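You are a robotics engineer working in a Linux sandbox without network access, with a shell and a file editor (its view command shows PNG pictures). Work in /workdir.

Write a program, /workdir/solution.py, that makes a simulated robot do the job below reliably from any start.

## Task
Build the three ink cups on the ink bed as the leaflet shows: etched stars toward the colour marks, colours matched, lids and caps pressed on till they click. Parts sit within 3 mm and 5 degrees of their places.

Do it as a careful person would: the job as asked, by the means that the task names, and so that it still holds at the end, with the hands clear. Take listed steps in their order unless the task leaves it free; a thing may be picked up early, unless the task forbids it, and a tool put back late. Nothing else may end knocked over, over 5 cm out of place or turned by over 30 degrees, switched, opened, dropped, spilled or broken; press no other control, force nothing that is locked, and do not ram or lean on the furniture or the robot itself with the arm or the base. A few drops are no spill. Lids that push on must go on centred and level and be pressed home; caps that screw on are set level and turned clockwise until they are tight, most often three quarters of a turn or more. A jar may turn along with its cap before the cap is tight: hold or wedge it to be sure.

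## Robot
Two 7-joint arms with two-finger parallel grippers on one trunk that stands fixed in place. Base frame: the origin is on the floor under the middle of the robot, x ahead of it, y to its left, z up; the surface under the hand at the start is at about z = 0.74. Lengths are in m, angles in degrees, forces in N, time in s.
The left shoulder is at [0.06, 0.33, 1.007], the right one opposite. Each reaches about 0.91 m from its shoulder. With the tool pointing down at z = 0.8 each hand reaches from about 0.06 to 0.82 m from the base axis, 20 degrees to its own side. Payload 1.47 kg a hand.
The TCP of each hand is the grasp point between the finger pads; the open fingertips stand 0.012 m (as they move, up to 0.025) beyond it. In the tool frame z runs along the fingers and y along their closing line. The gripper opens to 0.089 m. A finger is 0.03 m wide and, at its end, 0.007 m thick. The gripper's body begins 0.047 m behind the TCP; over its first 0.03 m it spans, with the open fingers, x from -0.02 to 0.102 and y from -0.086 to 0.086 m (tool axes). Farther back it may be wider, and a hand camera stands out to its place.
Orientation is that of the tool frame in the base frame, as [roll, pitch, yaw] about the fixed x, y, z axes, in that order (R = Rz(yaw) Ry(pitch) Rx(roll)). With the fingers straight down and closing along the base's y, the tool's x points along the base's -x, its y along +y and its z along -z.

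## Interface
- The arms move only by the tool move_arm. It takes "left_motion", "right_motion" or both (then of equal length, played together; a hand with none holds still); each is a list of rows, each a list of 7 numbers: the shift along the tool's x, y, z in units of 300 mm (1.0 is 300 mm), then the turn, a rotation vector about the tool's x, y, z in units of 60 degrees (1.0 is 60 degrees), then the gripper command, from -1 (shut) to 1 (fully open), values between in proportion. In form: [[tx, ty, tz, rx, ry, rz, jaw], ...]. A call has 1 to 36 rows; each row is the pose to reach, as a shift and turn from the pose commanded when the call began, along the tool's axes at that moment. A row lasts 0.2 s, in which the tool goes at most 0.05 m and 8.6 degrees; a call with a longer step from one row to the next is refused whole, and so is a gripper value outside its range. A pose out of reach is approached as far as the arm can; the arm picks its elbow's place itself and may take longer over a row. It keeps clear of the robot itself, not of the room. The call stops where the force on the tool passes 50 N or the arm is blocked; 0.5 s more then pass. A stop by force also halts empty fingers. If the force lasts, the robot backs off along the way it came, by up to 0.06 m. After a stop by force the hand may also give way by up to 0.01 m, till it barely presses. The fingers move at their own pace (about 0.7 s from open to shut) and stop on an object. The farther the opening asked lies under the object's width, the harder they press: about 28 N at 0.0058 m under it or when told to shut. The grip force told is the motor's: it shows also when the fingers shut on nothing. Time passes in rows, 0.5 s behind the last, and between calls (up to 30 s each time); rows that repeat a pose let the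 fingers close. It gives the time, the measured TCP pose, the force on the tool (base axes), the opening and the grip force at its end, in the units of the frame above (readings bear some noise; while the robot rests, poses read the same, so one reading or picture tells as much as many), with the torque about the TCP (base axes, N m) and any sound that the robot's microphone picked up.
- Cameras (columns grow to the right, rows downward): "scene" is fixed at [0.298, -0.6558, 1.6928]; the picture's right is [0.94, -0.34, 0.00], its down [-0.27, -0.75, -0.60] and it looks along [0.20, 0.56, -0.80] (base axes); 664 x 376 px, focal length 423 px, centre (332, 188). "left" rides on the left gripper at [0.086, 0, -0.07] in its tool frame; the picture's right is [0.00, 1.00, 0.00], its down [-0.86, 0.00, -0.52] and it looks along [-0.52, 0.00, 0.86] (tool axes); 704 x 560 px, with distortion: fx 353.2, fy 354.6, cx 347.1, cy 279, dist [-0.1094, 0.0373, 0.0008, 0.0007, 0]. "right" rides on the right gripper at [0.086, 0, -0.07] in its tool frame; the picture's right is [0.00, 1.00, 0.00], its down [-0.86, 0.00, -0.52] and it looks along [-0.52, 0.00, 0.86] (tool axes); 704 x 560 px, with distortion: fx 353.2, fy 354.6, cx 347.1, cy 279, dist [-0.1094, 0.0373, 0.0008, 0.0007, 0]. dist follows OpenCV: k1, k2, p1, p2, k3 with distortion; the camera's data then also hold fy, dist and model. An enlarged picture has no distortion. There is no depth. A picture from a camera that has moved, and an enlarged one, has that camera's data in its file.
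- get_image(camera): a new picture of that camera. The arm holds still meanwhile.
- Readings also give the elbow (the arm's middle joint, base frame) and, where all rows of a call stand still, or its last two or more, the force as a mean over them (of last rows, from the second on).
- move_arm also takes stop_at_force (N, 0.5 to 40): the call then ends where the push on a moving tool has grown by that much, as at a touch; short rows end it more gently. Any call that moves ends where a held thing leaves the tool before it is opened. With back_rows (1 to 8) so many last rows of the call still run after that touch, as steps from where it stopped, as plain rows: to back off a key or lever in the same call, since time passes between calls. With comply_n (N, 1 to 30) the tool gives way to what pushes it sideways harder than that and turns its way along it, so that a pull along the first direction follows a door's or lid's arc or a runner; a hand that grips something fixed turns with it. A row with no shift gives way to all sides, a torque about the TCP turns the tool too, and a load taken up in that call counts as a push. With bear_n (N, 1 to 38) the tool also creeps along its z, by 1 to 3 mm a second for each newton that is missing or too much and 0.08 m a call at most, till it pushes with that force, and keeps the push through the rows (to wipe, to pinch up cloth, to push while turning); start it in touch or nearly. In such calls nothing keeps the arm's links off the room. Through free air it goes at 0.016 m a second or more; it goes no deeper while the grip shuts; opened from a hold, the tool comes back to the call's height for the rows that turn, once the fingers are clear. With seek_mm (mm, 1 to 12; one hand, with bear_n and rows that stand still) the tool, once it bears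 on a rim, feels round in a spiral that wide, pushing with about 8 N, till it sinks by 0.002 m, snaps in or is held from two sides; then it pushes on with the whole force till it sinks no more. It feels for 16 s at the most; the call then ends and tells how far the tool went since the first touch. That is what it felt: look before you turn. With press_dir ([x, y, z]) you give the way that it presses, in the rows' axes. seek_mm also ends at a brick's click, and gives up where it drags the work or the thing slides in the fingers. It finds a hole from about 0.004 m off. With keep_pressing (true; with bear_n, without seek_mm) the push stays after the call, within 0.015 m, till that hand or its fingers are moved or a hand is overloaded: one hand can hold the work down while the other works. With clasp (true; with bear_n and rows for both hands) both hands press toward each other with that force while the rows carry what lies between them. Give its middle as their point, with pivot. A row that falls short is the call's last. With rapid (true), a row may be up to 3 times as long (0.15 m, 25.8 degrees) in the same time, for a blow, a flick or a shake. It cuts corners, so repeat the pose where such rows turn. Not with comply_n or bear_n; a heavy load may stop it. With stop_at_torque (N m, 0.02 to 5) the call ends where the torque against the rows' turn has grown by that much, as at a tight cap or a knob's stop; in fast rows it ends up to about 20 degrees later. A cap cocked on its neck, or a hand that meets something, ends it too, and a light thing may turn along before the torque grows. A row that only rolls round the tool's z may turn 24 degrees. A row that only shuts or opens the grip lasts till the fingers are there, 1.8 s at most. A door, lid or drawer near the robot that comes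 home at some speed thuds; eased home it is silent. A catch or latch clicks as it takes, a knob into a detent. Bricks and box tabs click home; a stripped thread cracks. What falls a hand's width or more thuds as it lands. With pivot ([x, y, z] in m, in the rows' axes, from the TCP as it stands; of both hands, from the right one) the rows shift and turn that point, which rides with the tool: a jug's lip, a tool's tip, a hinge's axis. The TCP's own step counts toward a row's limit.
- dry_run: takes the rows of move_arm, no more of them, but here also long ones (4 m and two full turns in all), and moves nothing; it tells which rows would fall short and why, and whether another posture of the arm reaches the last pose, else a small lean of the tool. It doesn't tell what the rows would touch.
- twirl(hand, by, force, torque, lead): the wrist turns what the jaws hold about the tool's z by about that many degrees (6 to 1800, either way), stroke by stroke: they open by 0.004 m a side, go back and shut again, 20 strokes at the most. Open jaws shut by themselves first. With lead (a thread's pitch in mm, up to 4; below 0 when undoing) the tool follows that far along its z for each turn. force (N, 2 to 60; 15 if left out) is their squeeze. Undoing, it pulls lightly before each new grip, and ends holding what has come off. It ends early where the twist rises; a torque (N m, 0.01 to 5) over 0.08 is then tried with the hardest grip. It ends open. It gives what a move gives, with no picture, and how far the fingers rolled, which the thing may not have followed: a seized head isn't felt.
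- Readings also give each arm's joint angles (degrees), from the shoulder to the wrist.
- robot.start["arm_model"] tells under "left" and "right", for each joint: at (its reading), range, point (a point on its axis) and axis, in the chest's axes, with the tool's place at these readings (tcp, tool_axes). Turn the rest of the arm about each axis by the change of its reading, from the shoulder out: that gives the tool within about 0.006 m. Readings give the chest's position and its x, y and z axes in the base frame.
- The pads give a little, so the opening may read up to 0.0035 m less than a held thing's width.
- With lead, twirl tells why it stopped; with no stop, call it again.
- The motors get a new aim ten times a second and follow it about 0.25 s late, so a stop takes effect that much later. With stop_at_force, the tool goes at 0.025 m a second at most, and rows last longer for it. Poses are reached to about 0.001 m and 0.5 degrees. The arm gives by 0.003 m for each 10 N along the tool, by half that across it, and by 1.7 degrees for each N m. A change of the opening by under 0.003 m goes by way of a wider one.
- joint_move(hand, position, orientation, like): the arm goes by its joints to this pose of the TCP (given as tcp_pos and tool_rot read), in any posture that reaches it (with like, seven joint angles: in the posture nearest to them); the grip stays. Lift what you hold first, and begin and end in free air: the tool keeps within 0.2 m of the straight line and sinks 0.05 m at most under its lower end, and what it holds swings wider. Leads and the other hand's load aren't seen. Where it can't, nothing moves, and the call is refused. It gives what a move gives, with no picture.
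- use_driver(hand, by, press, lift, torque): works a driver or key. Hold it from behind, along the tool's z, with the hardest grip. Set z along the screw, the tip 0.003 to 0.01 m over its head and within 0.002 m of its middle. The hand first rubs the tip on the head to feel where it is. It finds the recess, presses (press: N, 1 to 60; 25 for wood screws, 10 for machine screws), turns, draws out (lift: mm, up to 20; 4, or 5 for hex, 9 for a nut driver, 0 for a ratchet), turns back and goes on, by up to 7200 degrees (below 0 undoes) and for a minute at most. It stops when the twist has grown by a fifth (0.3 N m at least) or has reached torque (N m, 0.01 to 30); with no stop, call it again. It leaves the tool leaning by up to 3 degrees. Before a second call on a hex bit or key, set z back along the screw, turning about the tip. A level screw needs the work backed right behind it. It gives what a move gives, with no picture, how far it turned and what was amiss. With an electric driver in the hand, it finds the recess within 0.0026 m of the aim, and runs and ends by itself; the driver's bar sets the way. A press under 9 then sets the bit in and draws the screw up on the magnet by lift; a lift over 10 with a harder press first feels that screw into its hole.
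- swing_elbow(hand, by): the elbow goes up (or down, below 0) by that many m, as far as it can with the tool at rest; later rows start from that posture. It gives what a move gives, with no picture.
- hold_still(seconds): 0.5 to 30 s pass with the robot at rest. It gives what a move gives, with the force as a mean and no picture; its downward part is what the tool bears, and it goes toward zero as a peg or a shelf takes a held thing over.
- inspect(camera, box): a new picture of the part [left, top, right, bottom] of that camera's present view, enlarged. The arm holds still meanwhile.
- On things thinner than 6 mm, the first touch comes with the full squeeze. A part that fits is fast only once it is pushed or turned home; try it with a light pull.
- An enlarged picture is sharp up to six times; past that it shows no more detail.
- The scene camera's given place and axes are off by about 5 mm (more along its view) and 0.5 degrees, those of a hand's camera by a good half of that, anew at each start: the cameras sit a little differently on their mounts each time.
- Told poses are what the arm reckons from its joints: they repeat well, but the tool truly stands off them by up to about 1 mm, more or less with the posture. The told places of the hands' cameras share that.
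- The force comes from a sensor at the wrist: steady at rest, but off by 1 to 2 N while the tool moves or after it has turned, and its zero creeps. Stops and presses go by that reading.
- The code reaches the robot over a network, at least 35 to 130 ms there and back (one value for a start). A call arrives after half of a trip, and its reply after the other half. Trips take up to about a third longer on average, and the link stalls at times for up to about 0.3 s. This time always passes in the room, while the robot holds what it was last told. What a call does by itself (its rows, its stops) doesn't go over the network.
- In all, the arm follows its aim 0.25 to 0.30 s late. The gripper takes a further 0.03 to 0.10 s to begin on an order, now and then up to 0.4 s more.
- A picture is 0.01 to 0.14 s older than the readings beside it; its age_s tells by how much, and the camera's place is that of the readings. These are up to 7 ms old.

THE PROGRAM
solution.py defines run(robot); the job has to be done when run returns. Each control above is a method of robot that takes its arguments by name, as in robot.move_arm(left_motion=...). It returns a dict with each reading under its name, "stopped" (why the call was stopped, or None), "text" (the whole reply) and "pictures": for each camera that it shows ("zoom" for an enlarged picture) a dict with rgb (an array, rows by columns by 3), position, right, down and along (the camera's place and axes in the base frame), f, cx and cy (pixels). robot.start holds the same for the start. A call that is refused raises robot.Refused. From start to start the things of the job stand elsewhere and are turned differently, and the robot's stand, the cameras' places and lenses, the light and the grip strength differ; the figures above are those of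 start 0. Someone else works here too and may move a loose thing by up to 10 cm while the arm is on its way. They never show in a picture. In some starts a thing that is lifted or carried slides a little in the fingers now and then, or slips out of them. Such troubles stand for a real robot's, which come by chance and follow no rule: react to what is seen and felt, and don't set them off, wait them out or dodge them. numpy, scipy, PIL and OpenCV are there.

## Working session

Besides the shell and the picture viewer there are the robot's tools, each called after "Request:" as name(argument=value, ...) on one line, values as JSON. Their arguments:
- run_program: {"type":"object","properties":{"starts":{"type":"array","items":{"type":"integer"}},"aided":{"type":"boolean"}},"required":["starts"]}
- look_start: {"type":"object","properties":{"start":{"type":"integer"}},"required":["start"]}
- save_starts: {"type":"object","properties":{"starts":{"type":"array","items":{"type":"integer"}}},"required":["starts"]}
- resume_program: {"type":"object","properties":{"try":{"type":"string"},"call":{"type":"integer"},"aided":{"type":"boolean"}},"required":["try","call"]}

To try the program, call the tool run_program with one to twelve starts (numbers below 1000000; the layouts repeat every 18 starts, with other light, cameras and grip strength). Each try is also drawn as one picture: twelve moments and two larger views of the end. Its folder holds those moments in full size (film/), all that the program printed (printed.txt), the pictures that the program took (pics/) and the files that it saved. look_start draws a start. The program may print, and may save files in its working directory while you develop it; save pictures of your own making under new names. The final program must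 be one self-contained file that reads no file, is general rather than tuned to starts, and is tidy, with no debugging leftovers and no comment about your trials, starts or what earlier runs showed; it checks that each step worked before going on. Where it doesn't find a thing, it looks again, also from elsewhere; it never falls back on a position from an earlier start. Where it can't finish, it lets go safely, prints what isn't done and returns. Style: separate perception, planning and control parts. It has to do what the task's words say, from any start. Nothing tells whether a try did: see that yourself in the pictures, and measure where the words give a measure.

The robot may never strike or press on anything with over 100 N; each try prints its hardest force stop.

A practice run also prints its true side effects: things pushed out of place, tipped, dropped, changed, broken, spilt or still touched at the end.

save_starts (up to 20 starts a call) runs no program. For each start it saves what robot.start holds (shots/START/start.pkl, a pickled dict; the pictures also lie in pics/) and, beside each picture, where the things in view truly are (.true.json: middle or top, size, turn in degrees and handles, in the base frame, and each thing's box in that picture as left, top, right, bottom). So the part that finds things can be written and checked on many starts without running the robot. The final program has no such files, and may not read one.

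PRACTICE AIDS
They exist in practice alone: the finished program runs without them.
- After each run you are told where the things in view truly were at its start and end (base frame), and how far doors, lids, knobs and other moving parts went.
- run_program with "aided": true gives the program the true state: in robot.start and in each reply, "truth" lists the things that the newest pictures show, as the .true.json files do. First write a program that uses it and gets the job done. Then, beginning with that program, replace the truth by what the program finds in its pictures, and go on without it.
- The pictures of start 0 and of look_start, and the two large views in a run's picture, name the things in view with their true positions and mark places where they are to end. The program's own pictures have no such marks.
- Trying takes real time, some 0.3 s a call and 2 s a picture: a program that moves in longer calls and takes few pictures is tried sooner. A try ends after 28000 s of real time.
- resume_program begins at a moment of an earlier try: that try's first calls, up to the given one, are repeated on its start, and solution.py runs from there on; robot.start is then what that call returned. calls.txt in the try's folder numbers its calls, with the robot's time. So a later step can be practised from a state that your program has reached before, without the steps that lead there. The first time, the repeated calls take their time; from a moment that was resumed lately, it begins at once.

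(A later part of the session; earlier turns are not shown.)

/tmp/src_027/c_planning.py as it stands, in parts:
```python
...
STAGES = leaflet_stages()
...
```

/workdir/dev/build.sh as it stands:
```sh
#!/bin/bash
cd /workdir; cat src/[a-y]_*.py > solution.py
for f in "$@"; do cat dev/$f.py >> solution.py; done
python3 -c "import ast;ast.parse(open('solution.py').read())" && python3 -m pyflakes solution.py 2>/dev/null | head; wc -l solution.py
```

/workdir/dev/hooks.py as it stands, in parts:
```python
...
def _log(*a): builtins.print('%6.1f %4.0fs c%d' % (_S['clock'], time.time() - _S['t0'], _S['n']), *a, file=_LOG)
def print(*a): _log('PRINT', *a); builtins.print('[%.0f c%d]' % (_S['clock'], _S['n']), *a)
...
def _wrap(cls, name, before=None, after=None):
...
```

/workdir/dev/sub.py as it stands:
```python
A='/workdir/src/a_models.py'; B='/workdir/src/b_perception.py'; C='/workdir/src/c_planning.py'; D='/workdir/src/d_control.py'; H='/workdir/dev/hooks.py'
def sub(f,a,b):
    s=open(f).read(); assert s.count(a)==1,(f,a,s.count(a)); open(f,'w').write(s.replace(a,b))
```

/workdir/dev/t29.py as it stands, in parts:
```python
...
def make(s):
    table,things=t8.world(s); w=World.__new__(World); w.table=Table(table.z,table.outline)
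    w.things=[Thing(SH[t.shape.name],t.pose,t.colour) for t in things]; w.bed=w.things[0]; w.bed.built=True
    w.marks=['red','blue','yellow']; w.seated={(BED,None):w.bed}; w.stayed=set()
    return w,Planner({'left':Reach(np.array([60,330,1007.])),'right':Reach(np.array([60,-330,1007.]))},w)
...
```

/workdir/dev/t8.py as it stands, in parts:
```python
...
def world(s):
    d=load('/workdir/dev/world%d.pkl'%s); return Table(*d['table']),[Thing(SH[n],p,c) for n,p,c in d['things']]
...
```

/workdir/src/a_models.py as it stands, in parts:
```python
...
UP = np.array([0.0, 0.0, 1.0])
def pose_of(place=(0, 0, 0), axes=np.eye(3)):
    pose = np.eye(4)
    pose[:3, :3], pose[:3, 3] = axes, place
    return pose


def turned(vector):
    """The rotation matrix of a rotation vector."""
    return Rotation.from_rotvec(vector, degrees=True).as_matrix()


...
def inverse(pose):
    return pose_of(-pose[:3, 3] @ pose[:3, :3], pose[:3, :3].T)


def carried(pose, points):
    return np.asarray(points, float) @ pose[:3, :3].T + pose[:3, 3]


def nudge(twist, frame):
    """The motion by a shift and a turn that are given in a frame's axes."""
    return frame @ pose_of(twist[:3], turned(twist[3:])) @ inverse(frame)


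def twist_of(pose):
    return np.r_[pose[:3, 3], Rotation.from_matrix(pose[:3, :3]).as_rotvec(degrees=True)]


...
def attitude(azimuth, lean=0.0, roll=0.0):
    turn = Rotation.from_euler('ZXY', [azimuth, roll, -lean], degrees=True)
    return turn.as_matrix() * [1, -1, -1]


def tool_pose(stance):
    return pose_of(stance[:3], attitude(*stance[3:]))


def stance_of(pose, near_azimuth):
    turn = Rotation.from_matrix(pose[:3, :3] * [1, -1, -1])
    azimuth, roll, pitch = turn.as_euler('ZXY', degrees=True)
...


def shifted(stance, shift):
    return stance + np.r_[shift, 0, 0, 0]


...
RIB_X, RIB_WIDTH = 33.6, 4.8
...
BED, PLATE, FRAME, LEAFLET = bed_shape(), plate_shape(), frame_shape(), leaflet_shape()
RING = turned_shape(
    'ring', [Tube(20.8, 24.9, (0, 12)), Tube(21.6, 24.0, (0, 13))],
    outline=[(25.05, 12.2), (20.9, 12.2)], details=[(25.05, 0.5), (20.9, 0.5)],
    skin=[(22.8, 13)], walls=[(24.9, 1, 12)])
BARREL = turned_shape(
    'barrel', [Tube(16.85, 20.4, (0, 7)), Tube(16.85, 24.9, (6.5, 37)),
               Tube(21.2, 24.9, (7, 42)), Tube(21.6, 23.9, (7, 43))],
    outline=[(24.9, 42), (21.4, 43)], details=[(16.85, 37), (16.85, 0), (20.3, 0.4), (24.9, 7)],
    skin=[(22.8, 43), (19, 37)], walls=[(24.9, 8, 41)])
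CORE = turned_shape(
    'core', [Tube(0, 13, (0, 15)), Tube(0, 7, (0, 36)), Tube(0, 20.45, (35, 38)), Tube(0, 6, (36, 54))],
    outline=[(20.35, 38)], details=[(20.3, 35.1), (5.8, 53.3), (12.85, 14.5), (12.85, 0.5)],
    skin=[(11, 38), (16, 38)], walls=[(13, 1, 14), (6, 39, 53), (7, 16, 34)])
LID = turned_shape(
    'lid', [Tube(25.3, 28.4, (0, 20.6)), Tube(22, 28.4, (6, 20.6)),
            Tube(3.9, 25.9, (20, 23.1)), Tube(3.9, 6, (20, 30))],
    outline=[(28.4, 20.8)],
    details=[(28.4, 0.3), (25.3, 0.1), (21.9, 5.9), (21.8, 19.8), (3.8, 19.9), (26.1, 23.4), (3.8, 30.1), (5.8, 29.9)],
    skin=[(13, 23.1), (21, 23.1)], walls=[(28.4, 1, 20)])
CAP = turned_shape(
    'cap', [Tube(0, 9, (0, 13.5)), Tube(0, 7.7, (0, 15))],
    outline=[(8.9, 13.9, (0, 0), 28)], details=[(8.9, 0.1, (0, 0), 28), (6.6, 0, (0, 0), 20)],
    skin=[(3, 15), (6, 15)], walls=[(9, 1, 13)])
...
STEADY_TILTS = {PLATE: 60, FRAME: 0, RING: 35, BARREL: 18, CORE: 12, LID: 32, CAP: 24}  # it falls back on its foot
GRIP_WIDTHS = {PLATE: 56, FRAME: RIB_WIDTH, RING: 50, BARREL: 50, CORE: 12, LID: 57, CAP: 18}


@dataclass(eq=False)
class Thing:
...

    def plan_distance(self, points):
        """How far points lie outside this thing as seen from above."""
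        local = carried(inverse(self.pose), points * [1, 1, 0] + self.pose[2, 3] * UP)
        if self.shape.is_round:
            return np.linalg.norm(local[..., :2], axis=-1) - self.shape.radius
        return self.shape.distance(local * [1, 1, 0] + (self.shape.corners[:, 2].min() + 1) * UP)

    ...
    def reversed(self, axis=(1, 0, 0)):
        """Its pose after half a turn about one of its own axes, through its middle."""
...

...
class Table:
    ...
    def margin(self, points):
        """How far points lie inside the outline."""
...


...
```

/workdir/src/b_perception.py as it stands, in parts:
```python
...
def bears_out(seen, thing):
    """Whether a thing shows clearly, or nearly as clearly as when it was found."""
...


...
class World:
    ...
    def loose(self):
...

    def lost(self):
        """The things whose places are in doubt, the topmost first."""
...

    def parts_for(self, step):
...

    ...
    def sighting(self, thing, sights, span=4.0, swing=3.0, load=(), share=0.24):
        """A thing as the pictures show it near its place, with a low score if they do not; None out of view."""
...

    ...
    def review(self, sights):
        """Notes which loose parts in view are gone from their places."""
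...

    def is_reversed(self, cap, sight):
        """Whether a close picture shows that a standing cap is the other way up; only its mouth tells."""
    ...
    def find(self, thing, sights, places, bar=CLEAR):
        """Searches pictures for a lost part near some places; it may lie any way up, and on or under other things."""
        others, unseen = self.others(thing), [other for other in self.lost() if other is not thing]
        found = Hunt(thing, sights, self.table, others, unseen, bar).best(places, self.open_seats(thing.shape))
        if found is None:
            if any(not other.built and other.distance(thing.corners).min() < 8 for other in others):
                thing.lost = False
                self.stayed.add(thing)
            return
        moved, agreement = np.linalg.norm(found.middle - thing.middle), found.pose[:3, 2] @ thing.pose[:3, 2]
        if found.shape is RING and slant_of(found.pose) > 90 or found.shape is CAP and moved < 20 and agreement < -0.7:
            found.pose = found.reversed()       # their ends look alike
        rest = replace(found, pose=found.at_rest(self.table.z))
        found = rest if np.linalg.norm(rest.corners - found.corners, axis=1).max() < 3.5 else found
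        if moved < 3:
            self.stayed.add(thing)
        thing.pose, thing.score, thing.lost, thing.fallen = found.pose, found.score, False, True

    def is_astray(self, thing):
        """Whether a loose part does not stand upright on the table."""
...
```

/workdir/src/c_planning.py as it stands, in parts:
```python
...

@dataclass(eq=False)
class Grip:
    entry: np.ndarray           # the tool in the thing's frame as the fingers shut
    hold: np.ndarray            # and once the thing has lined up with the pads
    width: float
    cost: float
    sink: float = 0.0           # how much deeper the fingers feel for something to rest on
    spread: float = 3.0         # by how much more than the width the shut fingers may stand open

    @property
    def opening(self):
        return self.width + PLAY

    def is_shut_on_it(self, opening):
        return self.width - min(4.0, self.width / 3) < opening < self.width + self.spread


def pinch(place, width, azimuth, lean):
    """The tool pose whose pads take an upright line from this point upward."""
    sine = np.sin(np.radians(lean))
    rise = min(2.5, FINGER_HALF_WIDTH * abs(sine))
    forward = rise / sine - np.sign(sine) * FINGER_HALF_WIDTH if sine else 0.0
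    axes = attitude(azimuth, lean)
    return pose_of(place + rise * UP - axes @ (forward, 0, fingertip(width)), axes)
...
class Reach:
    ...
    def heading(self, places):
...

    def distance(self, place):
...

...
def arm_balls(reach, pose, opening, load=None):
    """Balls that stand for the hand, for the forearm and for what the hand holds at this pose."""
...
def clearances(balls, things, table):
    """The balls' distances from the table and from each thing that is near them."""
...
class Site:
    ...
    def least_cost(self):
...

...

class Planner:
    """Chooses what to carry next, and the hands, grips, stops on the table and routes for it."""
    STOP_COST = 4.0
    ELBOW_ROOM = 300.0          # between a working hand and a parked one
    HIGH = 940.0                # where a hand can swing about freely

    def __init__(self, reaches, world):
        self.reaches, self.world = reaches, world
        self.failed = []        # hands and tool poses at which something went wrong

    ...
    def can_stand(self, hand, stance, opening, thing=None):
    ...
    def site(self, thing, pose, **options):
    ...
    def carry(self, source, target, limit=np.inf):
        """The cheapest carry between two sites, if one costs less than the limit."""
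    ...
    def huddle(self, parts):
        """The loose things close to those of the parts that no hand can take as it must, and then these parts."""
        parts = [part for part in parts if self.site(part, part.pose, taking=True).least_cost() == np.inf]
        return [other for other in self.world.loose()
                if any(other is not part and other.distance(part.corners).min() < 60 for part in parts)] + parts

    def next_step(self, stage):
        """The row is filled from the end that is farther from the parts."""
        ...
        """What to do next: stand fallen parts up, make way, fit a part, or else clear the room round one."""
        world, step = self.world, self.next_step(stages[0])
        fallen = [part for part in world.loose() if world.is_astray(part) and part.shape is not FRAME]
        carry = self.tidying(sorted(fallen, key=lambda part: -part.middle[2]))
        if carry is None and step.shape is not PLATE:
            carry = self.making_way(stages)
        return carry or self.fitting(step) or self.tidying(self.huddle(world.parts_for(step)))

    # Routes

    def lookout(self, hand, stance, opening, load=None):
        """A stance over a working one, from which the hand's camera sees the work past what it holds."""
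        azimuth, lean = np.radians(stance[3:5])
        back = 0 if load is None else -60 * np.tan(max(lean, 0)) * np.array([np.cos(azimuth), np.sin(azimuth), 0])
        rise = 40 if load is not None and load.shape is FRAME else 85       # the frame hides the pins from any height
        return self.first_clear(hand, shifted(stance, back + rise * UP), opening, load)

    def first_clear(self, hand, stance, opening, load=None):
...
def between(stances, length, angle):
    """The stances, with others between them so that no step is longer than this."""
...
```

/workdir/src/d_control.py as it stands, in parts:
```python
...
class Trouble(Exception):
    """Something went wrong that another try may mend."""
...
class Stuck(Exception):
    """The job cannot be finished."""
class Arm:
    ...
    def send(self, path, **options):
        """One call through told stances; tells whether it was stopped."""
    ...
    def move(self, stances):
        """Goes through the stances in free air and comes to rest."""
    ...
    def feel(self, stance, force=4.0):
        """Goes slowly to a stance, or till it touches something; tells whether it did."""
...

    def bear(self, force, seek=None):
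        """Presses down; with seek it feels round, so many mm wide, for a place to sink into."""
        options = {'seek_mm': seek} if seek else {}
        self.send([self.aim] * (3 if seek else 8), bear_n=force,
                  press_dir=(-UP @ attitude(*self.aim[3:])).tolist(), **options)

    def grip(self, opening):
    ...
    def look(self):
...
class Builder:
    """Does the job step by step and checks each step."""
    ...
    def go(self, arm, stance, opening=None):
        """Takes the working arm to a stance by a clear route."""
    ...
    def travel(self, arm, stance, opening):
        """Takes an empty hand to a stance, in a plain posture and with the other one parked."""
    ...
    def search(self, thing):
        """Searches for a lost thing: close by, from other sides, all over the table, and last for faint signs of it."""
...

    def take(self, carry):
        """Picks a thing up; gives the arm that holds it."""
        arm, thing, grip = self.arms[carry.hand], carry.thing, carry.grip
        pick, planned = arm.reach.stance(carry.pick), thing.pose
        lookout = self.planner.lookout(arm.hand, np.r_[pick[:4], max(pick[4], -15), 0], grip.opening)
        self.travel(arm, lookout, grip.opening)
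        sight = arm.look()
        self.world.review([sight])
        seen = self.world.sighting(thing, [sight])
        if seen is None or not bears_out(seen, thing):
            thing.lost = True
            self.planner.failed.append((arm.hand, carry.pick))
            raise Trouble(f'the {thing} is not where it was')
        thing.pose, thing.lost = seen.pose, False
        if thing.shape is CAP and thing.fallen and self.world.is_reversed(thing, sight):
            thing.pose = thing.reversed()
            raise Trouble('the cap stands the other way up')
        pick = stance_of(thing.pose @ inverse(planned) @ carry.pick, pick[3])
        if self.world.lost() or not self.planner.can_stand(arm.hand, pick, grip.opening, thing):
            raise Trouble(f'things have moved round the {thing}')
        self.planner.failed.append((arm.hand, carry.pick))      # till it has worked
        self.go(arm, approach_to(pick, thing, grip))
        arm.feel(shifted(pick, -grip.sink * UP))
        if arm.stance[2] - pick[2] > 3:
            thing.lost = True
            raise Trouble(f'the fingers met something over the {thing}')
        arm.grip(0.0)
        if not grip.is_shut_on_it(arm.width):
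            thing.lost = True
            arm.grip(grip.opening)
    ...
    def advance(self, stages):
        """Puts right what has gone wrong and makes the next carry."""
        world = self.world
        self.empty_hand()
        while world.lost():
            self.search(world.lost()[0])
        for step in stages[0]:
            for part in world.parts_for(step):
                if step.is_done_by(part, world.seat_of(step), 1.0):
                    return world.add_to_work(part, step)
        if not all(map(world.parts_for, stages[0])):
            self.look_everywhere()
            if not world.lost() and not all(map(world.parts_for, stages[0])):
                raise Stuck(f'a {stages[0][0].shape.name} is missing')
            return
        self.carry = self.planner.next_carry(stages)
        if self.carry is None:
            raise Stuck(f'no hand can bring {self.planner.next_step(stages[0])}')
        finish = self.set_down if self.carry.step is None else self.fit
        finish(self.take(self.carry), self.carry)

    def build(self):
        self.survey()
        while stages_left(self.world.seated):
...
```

```bash
cd /workdir/dev; cp /tmp/src_032/c_planning.py /tmp/c032.py; diff /tmp/c032.py ../src/c_planning.py; cp /tmp/c032.py ../src/c_planning.py; cat > e2.py <<'E'
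from sub import *
sub(A,'''GRIP_WIDTHS = {PLATE: 56, FRAME: RIB_WIDTH, RING: 50, BARREL: 50, CORE: 12, LID: 57, CAP: 18}
''','''GRIP_WIDTHS = {PLATE: 56, FRAME: RIB_WIDTH, RING: 50, BARREL: 50, CORE: 12, LID: 57, CAP: 18}
PRESS_POINTS = {PLATE: list(product((-36, 0, 36), (-14, 14), [10])),
                FRAME: list(product((-18, 0), (-128, -44, 44, 128), [2]))}
''')
sub(C,'''class Planner:
''','''@dataclass(eq=False)
class Pull:
    """One hand presses its shut fingertips on a flat thing and slides it along the table."""
    cost: float
    thing: Thing
    hand: str
    press: np.ndarray           # the stance at which the fingertips touch it
    way: np.ndarray
    goal: np.ndarray            # its pose after that


def trail(thing, point, way, count=8):
    """The poses that a flat thing goes through as it is drawn along by one of its points."""
    poses, stride = [thing.pose], way / count
    for _ in range(count):
        lever = poses[-1][:3, :2] @ point[:2]
        turn = np.degrees(np.cross(lever, stride) / (lever @ lever + thing.shape.radius ** 2 / 3))
        poses.append(nudge(np.r_[stride, turn], pose_of(carried(poses[-1], point))) @ poses[-1])
    return poses[1:]


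class Planner:
''')
sub(C,'''    # Routes
''','''    # Pulls

    def pulls_by(self, hand, thing, point):
        """The ways in which a hand can draw a thing by one of its points to where it can be taken."""
        reach, place = self.reaches[hand], carried(thing.pose, point)
        pose = min((pinch(place, 0, reach.heading(place), lean) for lean in (20, 35, 45, 55)), key=reach.cost)
        press, others = reach.stance(pose), [other for other in self.world.things if other is not thing]
        if not self.can_stand(hand, shifted(press, UP), 0):
            return
        for turn, length in product((0, -35, 35, -70, 70), (40, 70, 100)):
            way = -length * turned((press[3] + turn) * UP)[:, 0]
            poses = trail(thing, point, way)
            swept = np.vstack([carried(pose, thing.shape.outline[:, :3]) for pose in poses])
            if (min(other.plan_distance(swept).min() for other in others) > 3
                    and all(self.can_stand(hand, shifted(press, share * way), 0, thing) for share in (0.3, 0.6, 1))):
                cost = length / 20 + self.site(thing, poses[-1], taking=True).least_cost()
                yield Pull(cost, thing, hand, press, way, poses[-1])

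    def pull(self, step):
        """The best way, if there is one, to slide a flat part for a step into a hand's reach."""
        pulls = [pull for part in self.world.parts_for(step) if not self.world.is_astray(part)
                 for hand, point in product(self.reaches, PRESS_POINTS.get(part.shape, ()))
                 for pull in self.pulls_by(hand, part, point) if pull.cost < np.inf]
        return min(pulls, key=lambda pull: pull.cost, default=None)

    # Routes
''')
sub(D,'''    def bear(self, force, seek=None):
        """Presses down; with seek it feels round, so many mm wide, for a place to sink into."""
        options = {'seek_mm': seek} if seek else {}
        self.send([self.aim] * (3 if seek else 8), bear_n=force,
                  press_dir=(-UP @ attitude(*self.aim[3:])).tolist(), **options)
''','''    def press(self, force, path, **options):
        self.send(path, bear_n=force, press_dir=(-UP @ attitude(*self.aim[3:])).tolist(), **options)

    def bear(self, force, seek=None):
        """Presses down; with seek it feels round, so many mm wide, for a place to sink into."""
        self.press(force, [self.aim] * (3 if seek else 8), **({'seek_mm': seek} if seek else {}))

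    def wipe(self, force, way):
        """Presses down and goes a level way so."""
        self.bear(force)
        self.press(force, between([self.aim, shifted(self.aim, way)], 3, 2)[1:], stop_at_force=2 * force)
''')
sub(D,'''    def take(self, carry):
        """Picks a thing up; gives the arm that holds it."""
        arm, thing, grip = self.arms[carry.hand], carry.thing, carry.grip
        pick, planned = arm.reach.stance(carry.pick), thing.pose
        lookout = self.planner.lookout(arm.hand, np.r_[pick[:4], max(pick[4], -15), 0], grip.opening)
        self.travel(arm, lookout, grip.opening)
        sight = arm.look()
        self.world.review([sight])
        seen = self.world.sighting(thing, [sight])
        if seen is None or not bears_out(seen, thing):
            thing.lost = True
            self.planner.failed.append((arm.hand, carry.pick))
            raise Trouble(f'the {thing} is not where it was')
        thing.pose, thing.lost = seen.pose, False
        if thing.shape is CAP and thing.fallen and self.world.is_reversed(thing, sight):
            thing.pose = thing.reversed()
            raise Trouble('the cap stands the other way up')
        pick = stance_of(thing.pose @ inverse(planned) @ carry.pick, pick[3])
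        if self.world.lost() or not self.planner.can_stand(arm.hand, pick, grip.opening, thing):
            raise Trouble(f'things have moved round the {thing}')
        self.planner.failed.append((arm.hand, carry.pick))      # till it has worked
''','''    def come_over(self, arm, thing, stance, opening):
        """Takes a hand over a stance at a thing and looks; gives the stance for where the thing is seen."""
        pose, planned = tool_pose(stance), thing.pose
        self.travel(arm, self.planner.lookout(arm.hand, np.r_[stance[:4], max(stance[4], -15), 0], opening), opening)
        sight = arm.look()
        self.world.review([sight])
        seen = self.world.sighting(thing, [sight])
        if seen is None or not bears_out(seen, thing):
            thing.lost = True
            self.planner.failed.append((arm.hand, pose))
            raise Trouble(f'the {thing} is not where it was')
        thing.pose, thing.lost = seen.pose, False
        if thing.shape is CAP and thing.fallen and self.world.is_reversed(thing, sight):
            thing.pose = thing.reversed()
            raise Trouble('the cap stands the other way up')
        stance = stance_of(thing.pose @ inverse(planned) @ pose, stance[3])
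        if self.world.lost() or not self.planner.can_stand(arm.hand, stance, opening, thing):
            raise Trouble(f'things have moved round the {thing}')
        return stance

    def draw_nearer(self, pull):
        """Slides a flat thing along the table; it is then searched for like a lost one."""
        arm, thing = self.arms[pull.hand], pull.thing
        press = self.come_over(arm, thing, pull.press, 0.0)
        self.go(arm, shifted(press, 10 * UP))
        thing.lost = True
        if arm.feel(shifted(press, -4 * UP), 3.0):
            arm.wipe(10, pull.way)
            thing.pose = pull.goal
        arm.move([shifted(arm.stance, 25 * UP)])

    def take(self, carry):
        """Picks a thing up; gives the arm that holds it."""
        arm, thing, grip = self.arms[carry.hand], carry.thing, carry.grip
        pick = self.come_over(arm, thing, arm.reach.stance(carry.pick), grip.opening)
        self.planner.failed.append((arm.hand, carry.pick))      # till it has worked
''')
sub(D,'''        if self.carry is None:
            raise Stuck(f'no hand can bring {self.planner.next_step(stages[0])}')
''','''        if self.carry is None:
            step = self.planner.next_step(stages[0])
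            pull = self.planner.pull(step)
            if pull is None:
                raise Stuck(f'no hand can bring {step}')
            return self.draw_nearer(pull)
''')
E
PYTHONPATH=. python3 e2.py; ./build.sh hooks; cat > t44.py <<'E'
from t29 import *
def one(s):
    w,pl=make(s); out=[]
    for t in w.loose():
        if t.shape not in PRESS_POINTS: continue
        keep=t.pose; step=STAGES[0 if t.shape is PLATE else 1][0]
        for a in range(0,360,45):
          for m in (95,):
            t.pose=pose_of((m*np.cos(np.radians(a)),m*np.sin(np.radians(a)),0))@keep
            if min(o.plan_distance(t.corners).min() for o in w.things if o is not t)<3 or w.table.margin(t.corners).min()<5: continue
            d=min(r.distance(t.pose[:3,3]) for r in pl.reaches.values())
            if d<780: continue
            things=w.things; w.things=[x for x in things if x is t or x.shape in (BED,LEAFLET) or x.shape is not t.shape and x.distance(t.corners).min()>60]
            if pl.site(t,t.pose,taking=True).least_cost()==np.inf:
                t0=time.time(); p=pl.pull(step)
                out.append('%s d%.0f (%.0f,%.0f) %s %.0fs'%(t.shape.name,d,*t.pose[:2,3],p and '%s lean%.0f %s c%.0f'%(p.hand,p.press[4],p.way,p.cost),time.time()-t0))
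            w.things=things
        t.pose=keep
    return '%d '%s+'\n   '.join(out)
if __name__=='__main__':
    for s in Pool(2).imap(one,range(18)): print(s,flush=True)
E
OMP_NUM_THREADS=1 timeout 560 python3 t44.py
```

```text
72c72
< def grips_of(shape):
---
> def grips_of(shape, off_centre=(0, -12, 12)):
78c78
<     ways = [(0, 0)] if shape.is_round else product((0, 180), (0, -12, 12))
---
>     ways = [(0, 0)] if shape.is_round else product((0, 180), off_centre)
88c88
<     """Those, and grips from all round on a thing's flanks for when it does not stand upright."""
---
>     """Those, and grips from all round on a thing's flanks for when it does not stand upright or lies far off."""
89a90
>     grips = list(grips_of(shape))
92c93
<     grips = list(grips_of(shape))
---
>         grips += grips_of(shape, (-25, 25, -38, 38))
2435 solution.py
0 
1 plate d882 (928,487) left lean55 [-99. -15.  -0.] c7 0s
   plate d870 (900,554) left lean45 [-65.  26.  -0.] c7 1s
   plate d845 (900,420) left lean35 [-60.  36.  -0.] c6 1s
2 
3 
4 
5 
6 
7 
8 
9 plate d903 (955,212) left lean55 [-99.  11.  -0.] c8 0s
   plate d869 (927,280) left lean55 [-70.   3.  -0.] c6 1s
10 
11 plate d897 (957,339) left lean55 [-100.   -2.   -0.] c7 0s
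   plate d805 (834,553) left lean35 [-38. -13.  -0.] c4 1s
12 
13 frame d874 (876,17) None 1s
   frame d826 (848,84) None 1s
14 
15 
16 
17 
```

```bash
cd /workdir/dev; cat > t45.py <<'E'
from t29 import *
w,pl=make(13)
t=[x for x in w.things if x.shape is FRAME][0]; lf=[x for x in w.things if x.shape is LEAFLET][0]
print(twist_of(t.pose),twist_of(lf.pose),twist_of(w.bed.pose))
keep=t.pose
for sh in ((95,0),(67,67),(60,0),(45,45),(67,-67)):
    t.pose=pose_of((*sh,0))@keep; things=w.things
    w.things=[x for x in things if x is t or x.shape in (BED,LEAFLET) or x.shape is not t.shape and x.distance(t.corners).min()>60]
    print(sh,pl.site(t,t.pose,taking=True).least_cost(),lf.plan_distance(t.corners).min())
    for hand,point in product(pl.reaches,PRESS_POINTS[FRAME]):
        reach,place=pl.reaches[hand],carried(t.pose,point)
        pose=min((pinch(place,0,reach.heading(place),lean) for lean in (20,35,45,55)),key=reach.cost); press=reach.stance(pose)
        if reach.cost(pose)<np.inf: print('  ',hand,point,press,clearances(arm_balls(reach,pose,0),[lf,t,w.bed],w.table),[(p.way.round().tolist()[:2],round(p.cost,1)) for p in pl.pulls_by(hand,t,point)])
    w.things=things
E
OMP_NUM_THREADS=1 python3 t45.py
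```

```text
[781.  17. 740.   0.   0.  -7.] [894. -57. 740.  -0.  -0.   4.] [651.  -0. 756.   0.   0.  -0.]
(95, 0) inf 5.849594412173965
   left (-18, -44, 2) [841. -19. 768. -24.  55.   0.] [ 2. 32. -0. 26.] []
   left (-18, 44, 2) [851.  67. 768. -18.  55.   0.] [ 2. 18. -0. 29.] []
   left (-18, 128, 2) [865. 148. 770. -13.  45.   0.] [ 2. -0. -0. 56.] []
   left (0, 44, 2) [869.  65. 768. -18.  55.   0.] [ 2.  2. -0. 22.] []
   left (0, 128, 2) [879. 147. 768. -13.  55.   0.] [  2. -10.  -0.  39.] []
   right (-18, -128, 2) [ 838. -109.  771.   16.   35.    0.] [ 2. 38. -0. 49.] []
   right (-18, -44, 2) [841. -29. 768.  21.  55.   0.] [ 2. 32. -0. 22.] []
   right (0, -128, 2) [ 852. -112.  770.   15.   45.    0.] [ 2. 26. -0. 44.] []
   right (0, -44, 2) [859. -31. 768.  21.  55.   0.] [ 2. 17. -0. 29.] []
(67, 67) inf 25.988092221724852
   left (-18, -128, 2) [807. -37. 770. -26.  45.   0.] [  2. 112.  -0.  21.] []
   left (-18, -44, 2) [820.  44. 771. -21.  35.   0.] [ 2. 76. -0. 42.] []
   left (-18, 44, 2) [831. 131. 771. -14.  35.   0.] [ 2. 30. -0. 45.] []
   left (-18, 128, 2) [840. 214. 771.  -8.  35.   0.] [ 2. 46. -0. 70.] []
   left (0, -128, 2) [821. -37. 768. -26.  55.   0.] [ 2. 51. -0. 11.] []
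   left (0, -44, 2) [834.  44. 770. -20.  45.   0.] [ 2. 33. -0. 32.] []
   left (0, 44, 2) [848. 129. 771. -14.  35.   0.] [ 2. 14. -0.] []
   left (0, 128, 2) [858. 212. 771.  -8.  35.   0.] [ 2. 38. -0.] []
   right (-18, -128, 2) [810. -43. 771.  21.  35.   0.] [ 2. 89. -0. 39.] []
   right (-18, -44, 2) [813.  37. 768.  26.  55.  -0.] [ 2. -0.  6.] []
   right (0, -128, 2) [824. -46. 770.  20.  45.   0.] [ 2. 46. -0. 26.] []
   right (0, -44, 2) [831.  35. 768.  25.  55.   0.] [ 2. 37. -0. 16.] []
(60, 0) 9.877027536368331 12.026910634550262
   left (-18, -128, 2) [ 797. -101.  768.  -30.   55.    0.] [ 2. -0.  1.] []
   left (-18, -44, 2) [810. -21. 770. -25.  45.   0.] [  2. 109.  -0.  22.] []
   left (-18, 44, 2) [824.  65. 771. -19.  35.   0.] [ 2. 40. -0. 43.] []
   left (-18, 128, 2) [834. 148. 771. -13.  35.   0.] [ 2. 26. -0. 46.] []
   left (0, -44, 2) [824. -21. 768. -25.  55.   0.] [ 2. 47. -0. 13.] []
   left (0, 44, 2) [838.  64. 770. -19.  45.   0.] [ 2. 28. -0. 34.] []
   left (0, 128, 2) [851. 145. 771. -13.  35.   0.] [ 2. 11. -0.] []
   right (-18, -128, 2) [ 803. -109.  771.   17.   35.    0.] [ 2. 99. -0. 29.] []
   right (-18, -44, 2) [813. -26. 771.  22.  35.   0.] [ 2. 85. -0. 40.] []
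   right (-18, 44, 2) [817.  57. 768.  27.  55.   0.] [ 2. -0.  8.] []
   right (0, -128, 2) [ 821. -111.  771.   16.   35.    0.] [ 2. 84. -0. 42.] []
   right (0, -44, 2) [828. -30. 770.  21.  45.   0.] [ 2. 43. -0. 28.] []
   right (0, 44, 2) [835.  55. 768.  26.  55.   0.] [ 2. 32. -0. 19.] []
(45, 45) 6.697521488287367 46.324352266666274
   left (-18, -128, 2) [785. -59. 770. -28.  45.   0.] [ 2. -0. 19.] [([-30.0, -27.0], np.float64(7.9))]
   left (-18, -44, 2) [798.  23. 771. -23.  35.   0.] [ 2. 96. -0. 37.] [([-21.0, 34.0], np.float64(6.8)), ([-39.0, -9.0], np.float64(6.6)), ([-27.0, -29.0], np.float64(7.2))]
   left (-18, 44, 2) [809. 109. 771. -16.  35.   0.] [ 2. 81. -0. 34.] [([-38.0, 11.0], np.float64(5.3)), ([-67.0, 20.0], np.float64(5.3)), ([-25.0, 31.0], np.float64(5.8)), ([-44.0, 55.0], np.float64(5.9)), ([-38.0, -13.0], np.float64(5.7)), ([-3.0, 40.0], np.float64(7.2)), ([-4.0, 70.0], np.float64(8.1)), ([-6.0, 100.0], np.float64(8.9)), ([-24.0, -32.0], np.float64(7.3)), ([-42.0, -56.0], np.float64(7.6))]
   left (-18, 128, 2) [819. 192. 771. -10.  35.   0.] [ 2. 67. -0. 51.] [([-39.0, 7.0], np.float64(6.3)), ([-69.0, 13.0], np.float64(6.3)), ([-98.0, 18.0], np.float64(6.8)), ([-28.0, 28.0], np.float64(6.5)), ([-49.0, 50.0], np.float64(6.7)), ([-36.0, -17.0], np.float64(7.2)), ([-64.0, -29.0], np.float64(7.4)), ([-7.0, 39.0], np.float64(7.1)), ([-20.0, -35.0], np.float64(8.5)), ([-35.0, -60.0], np.float64(9.9)), ([-50.0, -86.0], np.float64(11.2))]
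   left (0, -128, 2) [799. -59. 768. -28.  55.   0.] [ 2. -0.  2.] [([-18.0, 36.0], np.float64(7.8)), ([-32.0, 62.0], np.float64(8.5)), ([-46.0, 89.0], np.float64(9.5)), ([5.0, 40.0], np.float64(8.0)), ([9.0, 69.0], np.float64(9.7)), ([13.0, 99.0], np.float64(10.6))]
   left (0, -44, 2) [813.  22. 770. -22.  45.   0.] [  2. 104.  -0.  23.] [([-37.0, 15.0], np.float64(6.3)), ([-22.0, 34.0], np.float64(6.6)), ([2.0, 40.0], np.float64(7.7)), ([3.0, 70.0], np.float64(8.8)), ([4.0, 100.0], np.float64(10.0)), ([-27.0, -30.0], np.float64(7.4))]
   left (0, 44, 2) [826. 107. 771. -16.  35.   0.] [ 2. 35. -0. 43.] [([-38.0, 11.0], np.float64(5.4)), ([-67.0, 20.0], np.float64(5.3)), ([-25.0, 31.0], np.float64(5.8)), ([-44.0, 55.0], np.float64(5.9)), ([-38.0, -13.0], np.float64(5.8)), ([-3.0, 40.0], np.float64(7.2)), ([-5.0, 70.0], np.float64(8.2)), ([-24.0, -32.0], np.float64(7.3)), ([-41.0, -56.0], np.float64(7.9)), ([-59.0, -81.0], np.float64(8.8))]
   left (0, 128, 2) [836. 190. 771. -10.  35.   0.] [ 2. 27. -0. 56.] [([-39.0, 7.0], np.float64(6.4)), ([-69.0, 12.0], np.float64(6.4)), ([-98.0, 18.0], np.float64(6.8)), ([-28.0, 28.0], np.float64(6.7)), ([-49.0, 50.0], np.float64(6.9)), ([-36.0, -17.0], np.float64(7.2)), ([-64.0, -29.0], np.float64(7.4)), ([-7.0, 39.0], np.float64(7.3)), ([-12.0, 69.0], np.float64(8.2)), ([-20.0, -35.0], np.float64(8.4)), ([-35.0, -60.0], np.float64(9.7)), ([-50.0, -86.0], np.float64(11.0))]
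   right (-18, -128, 2) [788. -65. 771.  20.  35.   0.] [  2. 109.  -0.  35.] [([-23.0, -33.0], np.float64(8.2)), ([-40.0, -57.0], np.float64(7.8)), ([0.0, -40.0], np.float64(9.1)), ([0.0, -70.0], np.float64(10.0))]
   right (-18, -44, 2) [795.  17. 770.  25.  45.   0.] [ 2. -0. 19.] [([-36.0, -17.0], np.float64(6.7)), ([-20.0, -35.0], np.float64(7.7)), ([-35.0, -61.0], np.float64(7.7)), ([-50.0, -87.0], np.float64(7.8)), ([-28.0, 28.0], np.float64(6.6)), ([4.0, -40.0], np.float64(9.4)), ([6.0, -70.0], np.float64(11.6))]
   right (-18, 44, 2) [802. 101. 768.  30.  55.   0.] [ 2. -0.  4.] [([-35.0, -20.0], np.float64(6.0)), ([-40.0, 3.0], np.float64(5.4)), ([-70.0, 6.0], np.float64(5.3)), ([-17.0, -36.0], np.float64(7.9)), ([-29.0, -64.0], np.float64(9.0)), ([-42.0, -91.0], np.float64(9.8)), ([-31.0, 26.0], np.float64(5.5)), ([-54.0, 45.0], np.float64(5.5))]
   right (0, -128, 2) [806. -67. 771.  19.  35.   0.] [ 2. 94. -0. 37.] [([-0.0, -40.0], np.float64(9.5)), ([-1.0, -70.0], np.float64(10.2))]
   right (0, -44, 2) [813.  15. 770.  25.  45.   0.] [  2. 104.  -0.  23.] [([-36.0, -17.0], np.float64(6.8)), ([-20.0, -35.0], np.float64(8.0)), ([-35.0, -60.0], np.float64(7.4)), ([-28.0, 28.0], np.float64(6.5)), ([3.0, -40.0], np.float64(9.9)), ([6.0, -70.0], np.float64(11.4))]
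(67, -67) 8.157079108566943 -16.167826307668076
   left (-18, -44, 2) [814. -85. 768. -29.  55.   0.] [ 2. -0.  6.] []
   left (-18, 44, 2) [824.   1. 768. -23.  55.   0.] [ 2. 46. -0. 12.] []
   left (-18, 128, 2) [837.  82. 770. -18.  45.   0.] [ 2. 28. -0. 33.] []
   left (0, 44, 2) [841.  -1. 768. -23.  55.   0.] [ 2. 31. -0. 26.] []
   left (0, 128, 2) [851.  81. 768. -17.  55.   0.] [ 2. 17. -0. 28.] []
   right (-18, -128, 2) [ 814. -175.  770.   12.   20.    0.] [ 2. 61. -0.] []
   right (-18, -44, 2) [820. -93. 771.  17.  35.   0.] [ 2. 83. -0. 41.] []
   right (-18, 44, 2) [827.  -8. 770.  23.  45.   0.] [ 2. 42. -0. 28.] []
   right (0, -128, 2) [ 828. -178.  771.   11.   35.    0.] [ 2. 51. -0. 47.] []
   right (0, -44, 2) [838. -95. 771.  17.  35.   0.] [ 2. 37. -0. 49.] []
   right (0, 44, 2) [841. -11. 768.  22.  55.  -0.] [ 2. 31. -0. 23.] []
```

```bash
cd /workdir/dev; cat > e3.py <<'E'
from sub import *
sub(A,'''    def plan_distance(self, points):
''','''    def distance_from(self, other):
        return min(self.distance(other.corners).min(), other.distance(self.corners).min())

    def plan_distance(self, points):
''')
sub(C,"other is not part and other.distance(part.corners).min() < 60 for part in parts","other is not part and other.distance_from(part) < 60 for part in parts")
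sub(B,"other.distance(thing.corners).min() < 8","other.distance_from(thing) < 8")
E
PYTHONPATH=. python3 e3.py; ./build.sh hooks; sed -i 's/x.distance(t.corners).min()>60/x.distance_from(t)>60/' t44.py t45.py; OMP_NUM_THREADS=1 python3 t45.py | cut -c1-150 | head -30; grep -n "corners).min()" ../src/*.py
```

```text
2438 solution.py
[781.  17. 740.   0.   0.  -7.] [894. -57. 740.  -0.  -0.   4.] [651.  -0. 756.   0.   0.  -0.]
(95, 0) inf 5.849594412173965
   left (-18, -44, 2) [841. -19. 768. -24.  55.   0.] [ 2. 32. -0. 26.] []
   left (-18, 44, 2) [851.  67. 768. -18.  55.   0.] [ 2. 18. -0. 29.] []
   left (-18, 128, 2) [865. 148. 770. -13.  45.   0.] [ 2. -0. -0. 56.] []
   left (0, 44, 2) [869.  65. 768. -18.  55.   0.] [ 2.  2. -0. 22.] []
   left (0, 128, 2) [879. 147. 768. -13.  55.   0.] [  2. -10.  -0.  39.] []
   right (-18, -128, 2) [ 838. -109.  771.   16.   35.    0.] [ 2. 38. -0. 49.] []
   right (-18, -44, 2) [841. -29. 768.  21.  55.   0.] [ 2. 32. -0. 22.] []
   right (0, -128, 2) [ 852. -112.  770.   15.   45.    0.] [ 2. 26. -0. 44.] []
   right (0, -44, 2) [859. -31. 768.  21.  55.   0.] [ 2. 17. -0. 29.] []
(67, 67) inf 25.988092221724852
   left (-18, -128, 2) [807. -37. 770. -26.  45.   0.] [  2. 112.  -0.  21.] []
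   left (-18, -44, 2) [820.  44. 771. -21.  35.   0.] [ 2. 76. -0. 42.] []
   left (-18, 44, 2) [831. 131. 771. -14.  35.   0.] [ 2. 30. -0. 45.] []
   left (-18, 128, 2) [840. 214. 771.  -8.  35.   0.] [ 2. 46. -0. 70.] []
   left (0, -128, 2) [821. -37. 768. -26.  55.   0.] [ 2. 51. -0. 11.] []
   left (0, -44, 2) [834.  44. 770. -20.  45.   0.] [ 2. 33. -0. 32.] []
   left (0, 44, 2) [848. 129. 771. -14.  35.   0.] [ 2. 14. -0.] []
   left (0, 128, 2) [858. 212. 771.  -8.  35.   0.] [ 2. 38. -0.] []
   right (-18, -128, 2) [810. -43. 771.  21.  35.   0.] [ 2. 89. -0. 39.] []
   right (-18, -44, 2) [813.  37. 768.  26.  55.  -0.] [ 2. -0.  6.] []
   right (0, -128, 2) [824. -46. 770.  20.  45.   0.] [ 2. 46. -0. 26.] []
   right (0, -44, 2) [831.  35. 768.  25.  55.   0.] [ 2. 37. -0. 16.] []
(60, 0) 9.877027536368331 12.026910634550262
   left (-18, -128, 2) [ 797. -101.  768.  -30.   55.    0.] [ 2. -0.  1.] []
   left (-18, -44, 2) [810. -21. 770. -25.  45.   0.] [  2. 109.  -0.  22.] []
   left (-18, 44, 2) [824.  65. 771. -19.  35.   0.] [ 2. 40. -0. 43.] []
   left (-18, 128, 2) [834. 148. 771. -13.  35.   0.] [ 2. 26. -0. 46.] []
   left (0, -44, 2) [824. -21. 768. -25.  55.   0.] [ 2. 47. -0. 13.] []
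../src/a_models.py:345:        return min(self.distance(other.corners).min(), other.distance(self.corners).min())
```

```bash
cd /workdir/dev; cat > t46.py <<'E'
from t29 import *
w,pl=make(13)
t=[x for x in w.things if x.shape is FRAME][0]; lf=[x for x in w.things if x.shape is LEAFLET][0]
keep=t.pose
for sh in ((67,67),):
    t.pose=pose_of((*sh,0))@keep; things=w.things
    w.things=[x for x in things if x is t or x.shape in (BED,LEAFLET) or x.shape is not t.shape and x.distance_from(t)>60]
    pts=carried(t.pose,FRAME.outline[:,:3])
    print([(str(o),o.plan_distance(pts).min().round()) for o in w.things if o.plan_distance(pts).min()<100])
E
OMP_NUM_THREADS=1 python3 t46.py
```

```text
[('bed', np.float64(78.0)), ('frame', np.float64(-1.0)), ('leaflet', np.float64(-9.0)), ('blue barrel', np.float64(64.0))]
```

```bash
cd /workdir/dev; cat > exp.py <<'E'

_survey = Builder.survey
def _exp(b):
    _survey(b); w = b.world; STAGES[:] = STAGES[:2]
    for near, ways in (((890, 273), [(65, 55, 0)]), ((767, 487), [(95, 0, 0)])):
        t = min((t for t in w.things if t.shape is PLATE), key=lambda t: np.linalg.norm(t.pose[:2, 3] - near))
        arm = b.arms['left']; r = arm.reach
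        for way in ways:
            way = np.array(way, float)
            pt = min(PRESS_POINTS[PLATE], key=lambda q: r.distance(carried(t.pose, q))) if near[0] > 800 else (0, 0, 10); p = carried(t.pose, pt)
            st = r.stance(pinch(p, 0, r.heading(p), 55))
            b.draw_nearer(Pull(0, t, 'left', st, way, trail(t, pt, way)[-1])); _log('EXP predicted', twist_of(t.pose))
            b.search(t); _log('EXP found', twist_of(t.pose), r.distance(t.pose[:3, 3]))
Builder.survey = _exp
_wrap(Builder, 'draw_nearer', before=lambda b, p: _log('  PULL', p.thing, twist_of(p.thing.pose), p.hand, p.press, p.way, 'to', twist_of(p.goal), 'cost %.1f' % p.cost))
E
./build.sh hooks res exp
```

```text
2472 solution.py
```

Request:
resume_program(try="033_start101", call=54, aided=true)

```text
start 101: the program ran to its end; ended at 874 s after 319 calls; force stops 4, the hardest at 50 N; side effects: none; picture: runs/035_start101/film.png
truly, at the start (base frame, m): etched plate middle [0.767, 0.485, 0.745], turned 49.0 degrees; etched plate middle [0.889, 0.271, 0.745], turned -81.0 degrees; etched plate middle [0.464, 0.163, 0.745], turned 65.0 degrees; cup frame middle [0.787, -0.078, 0.75], turned -80.0 degrees; doctor ring middle [0.754, 0.17, 0.746], turned 2.0 degrees; doctor ring middle [0.434, 0.33, 0.746], turned -43.0 degrees; doctor ring middle [0.625, 0.451, 0.746], turned 50.0 degrees; cup barrel middle [0.572, 0.284, 0.761], turned -44.0 degrees; cup barrel middle [0.664, 0.307, 0.761], turned 159.0 degrees; cup barrel middle [0.456, 0.497, 0.761], turned -92.0 degrees; magnet core middle [0.751, -0.498, 0.767], turned 112.0 degrees; magnet core middle [0.752, -0.286, 0.767], turned 172.0 degrees; magnet core middle [0.582, -0.471, 0.767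], turned 134.0 degrees; cup lid middle [0.423, -0.208, 0.755], turned 70.0 degrees; cup lid middle [0.561, -0.188, 0.755], turned 99.0 degrees; cup lid middle [0.798, -0.36, 0.755], turned -82.0 degrees
truly, at the end (base frame, m): etched plate middle [0.862, 0.487, 0.745], turned 33.0 degrees; etched plate middle [0.953, 0.317, 0.745], turned -91.0 degrees; etched plate middle [0.301, 0.035, 0.745], turned 50.0 degrees; cup frame middle [0.787, -0.078, 0.75], turned -80.0 degrees; doctor ring middle [0.754, 0.17, 0.746], turned 2.0 degrees; doctor ring middle [0.434, 0.33, 0.746], turned -43.0 degrees; doctor ring middle [0.625, 0.451, 0.746], turned 50.0 degrees; cup barrel middle [0.572, 0.284, 0.761], turned -44.0 degrees; cup barrel middle [0.664, 0.307, 0.761], turned 159.0 degrees; cup barrel middle [0.456, 0.497, 0.761], turned -92.0 degrees; magnet core middle [0.751, -0.498, 0.767], turned 112.0 degrees; magnet core middle [0.752, -0.286, 0.767], turned 172.0 degrees; magnet core middle [0.582, -0.471, 0.767], turned 134.0 degrees; cup lid middle [0.423, -0.208, 0.755], turned 70.0 degrees; cup lid middle [0.561, -0.188, 0.755], turned 99.0 degrees; cup lid middle [0.798, -0.36, 0.755], turned -82.0 degrees
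[687 c241] Trying again: the hand was stopped on its way.
[688 c242] Trying again: the hand was stopped on its way.
[690 c243] Trying again: the hand was stopped on its way.
[691 c244] Trying again: the hand was stopped on its way.
[869 c316] Stopped: too many tries have failed.
[874 c317] Not done: the plate of the left cup, the plate of the middle cup, the plate of the right cup, the frame.
```

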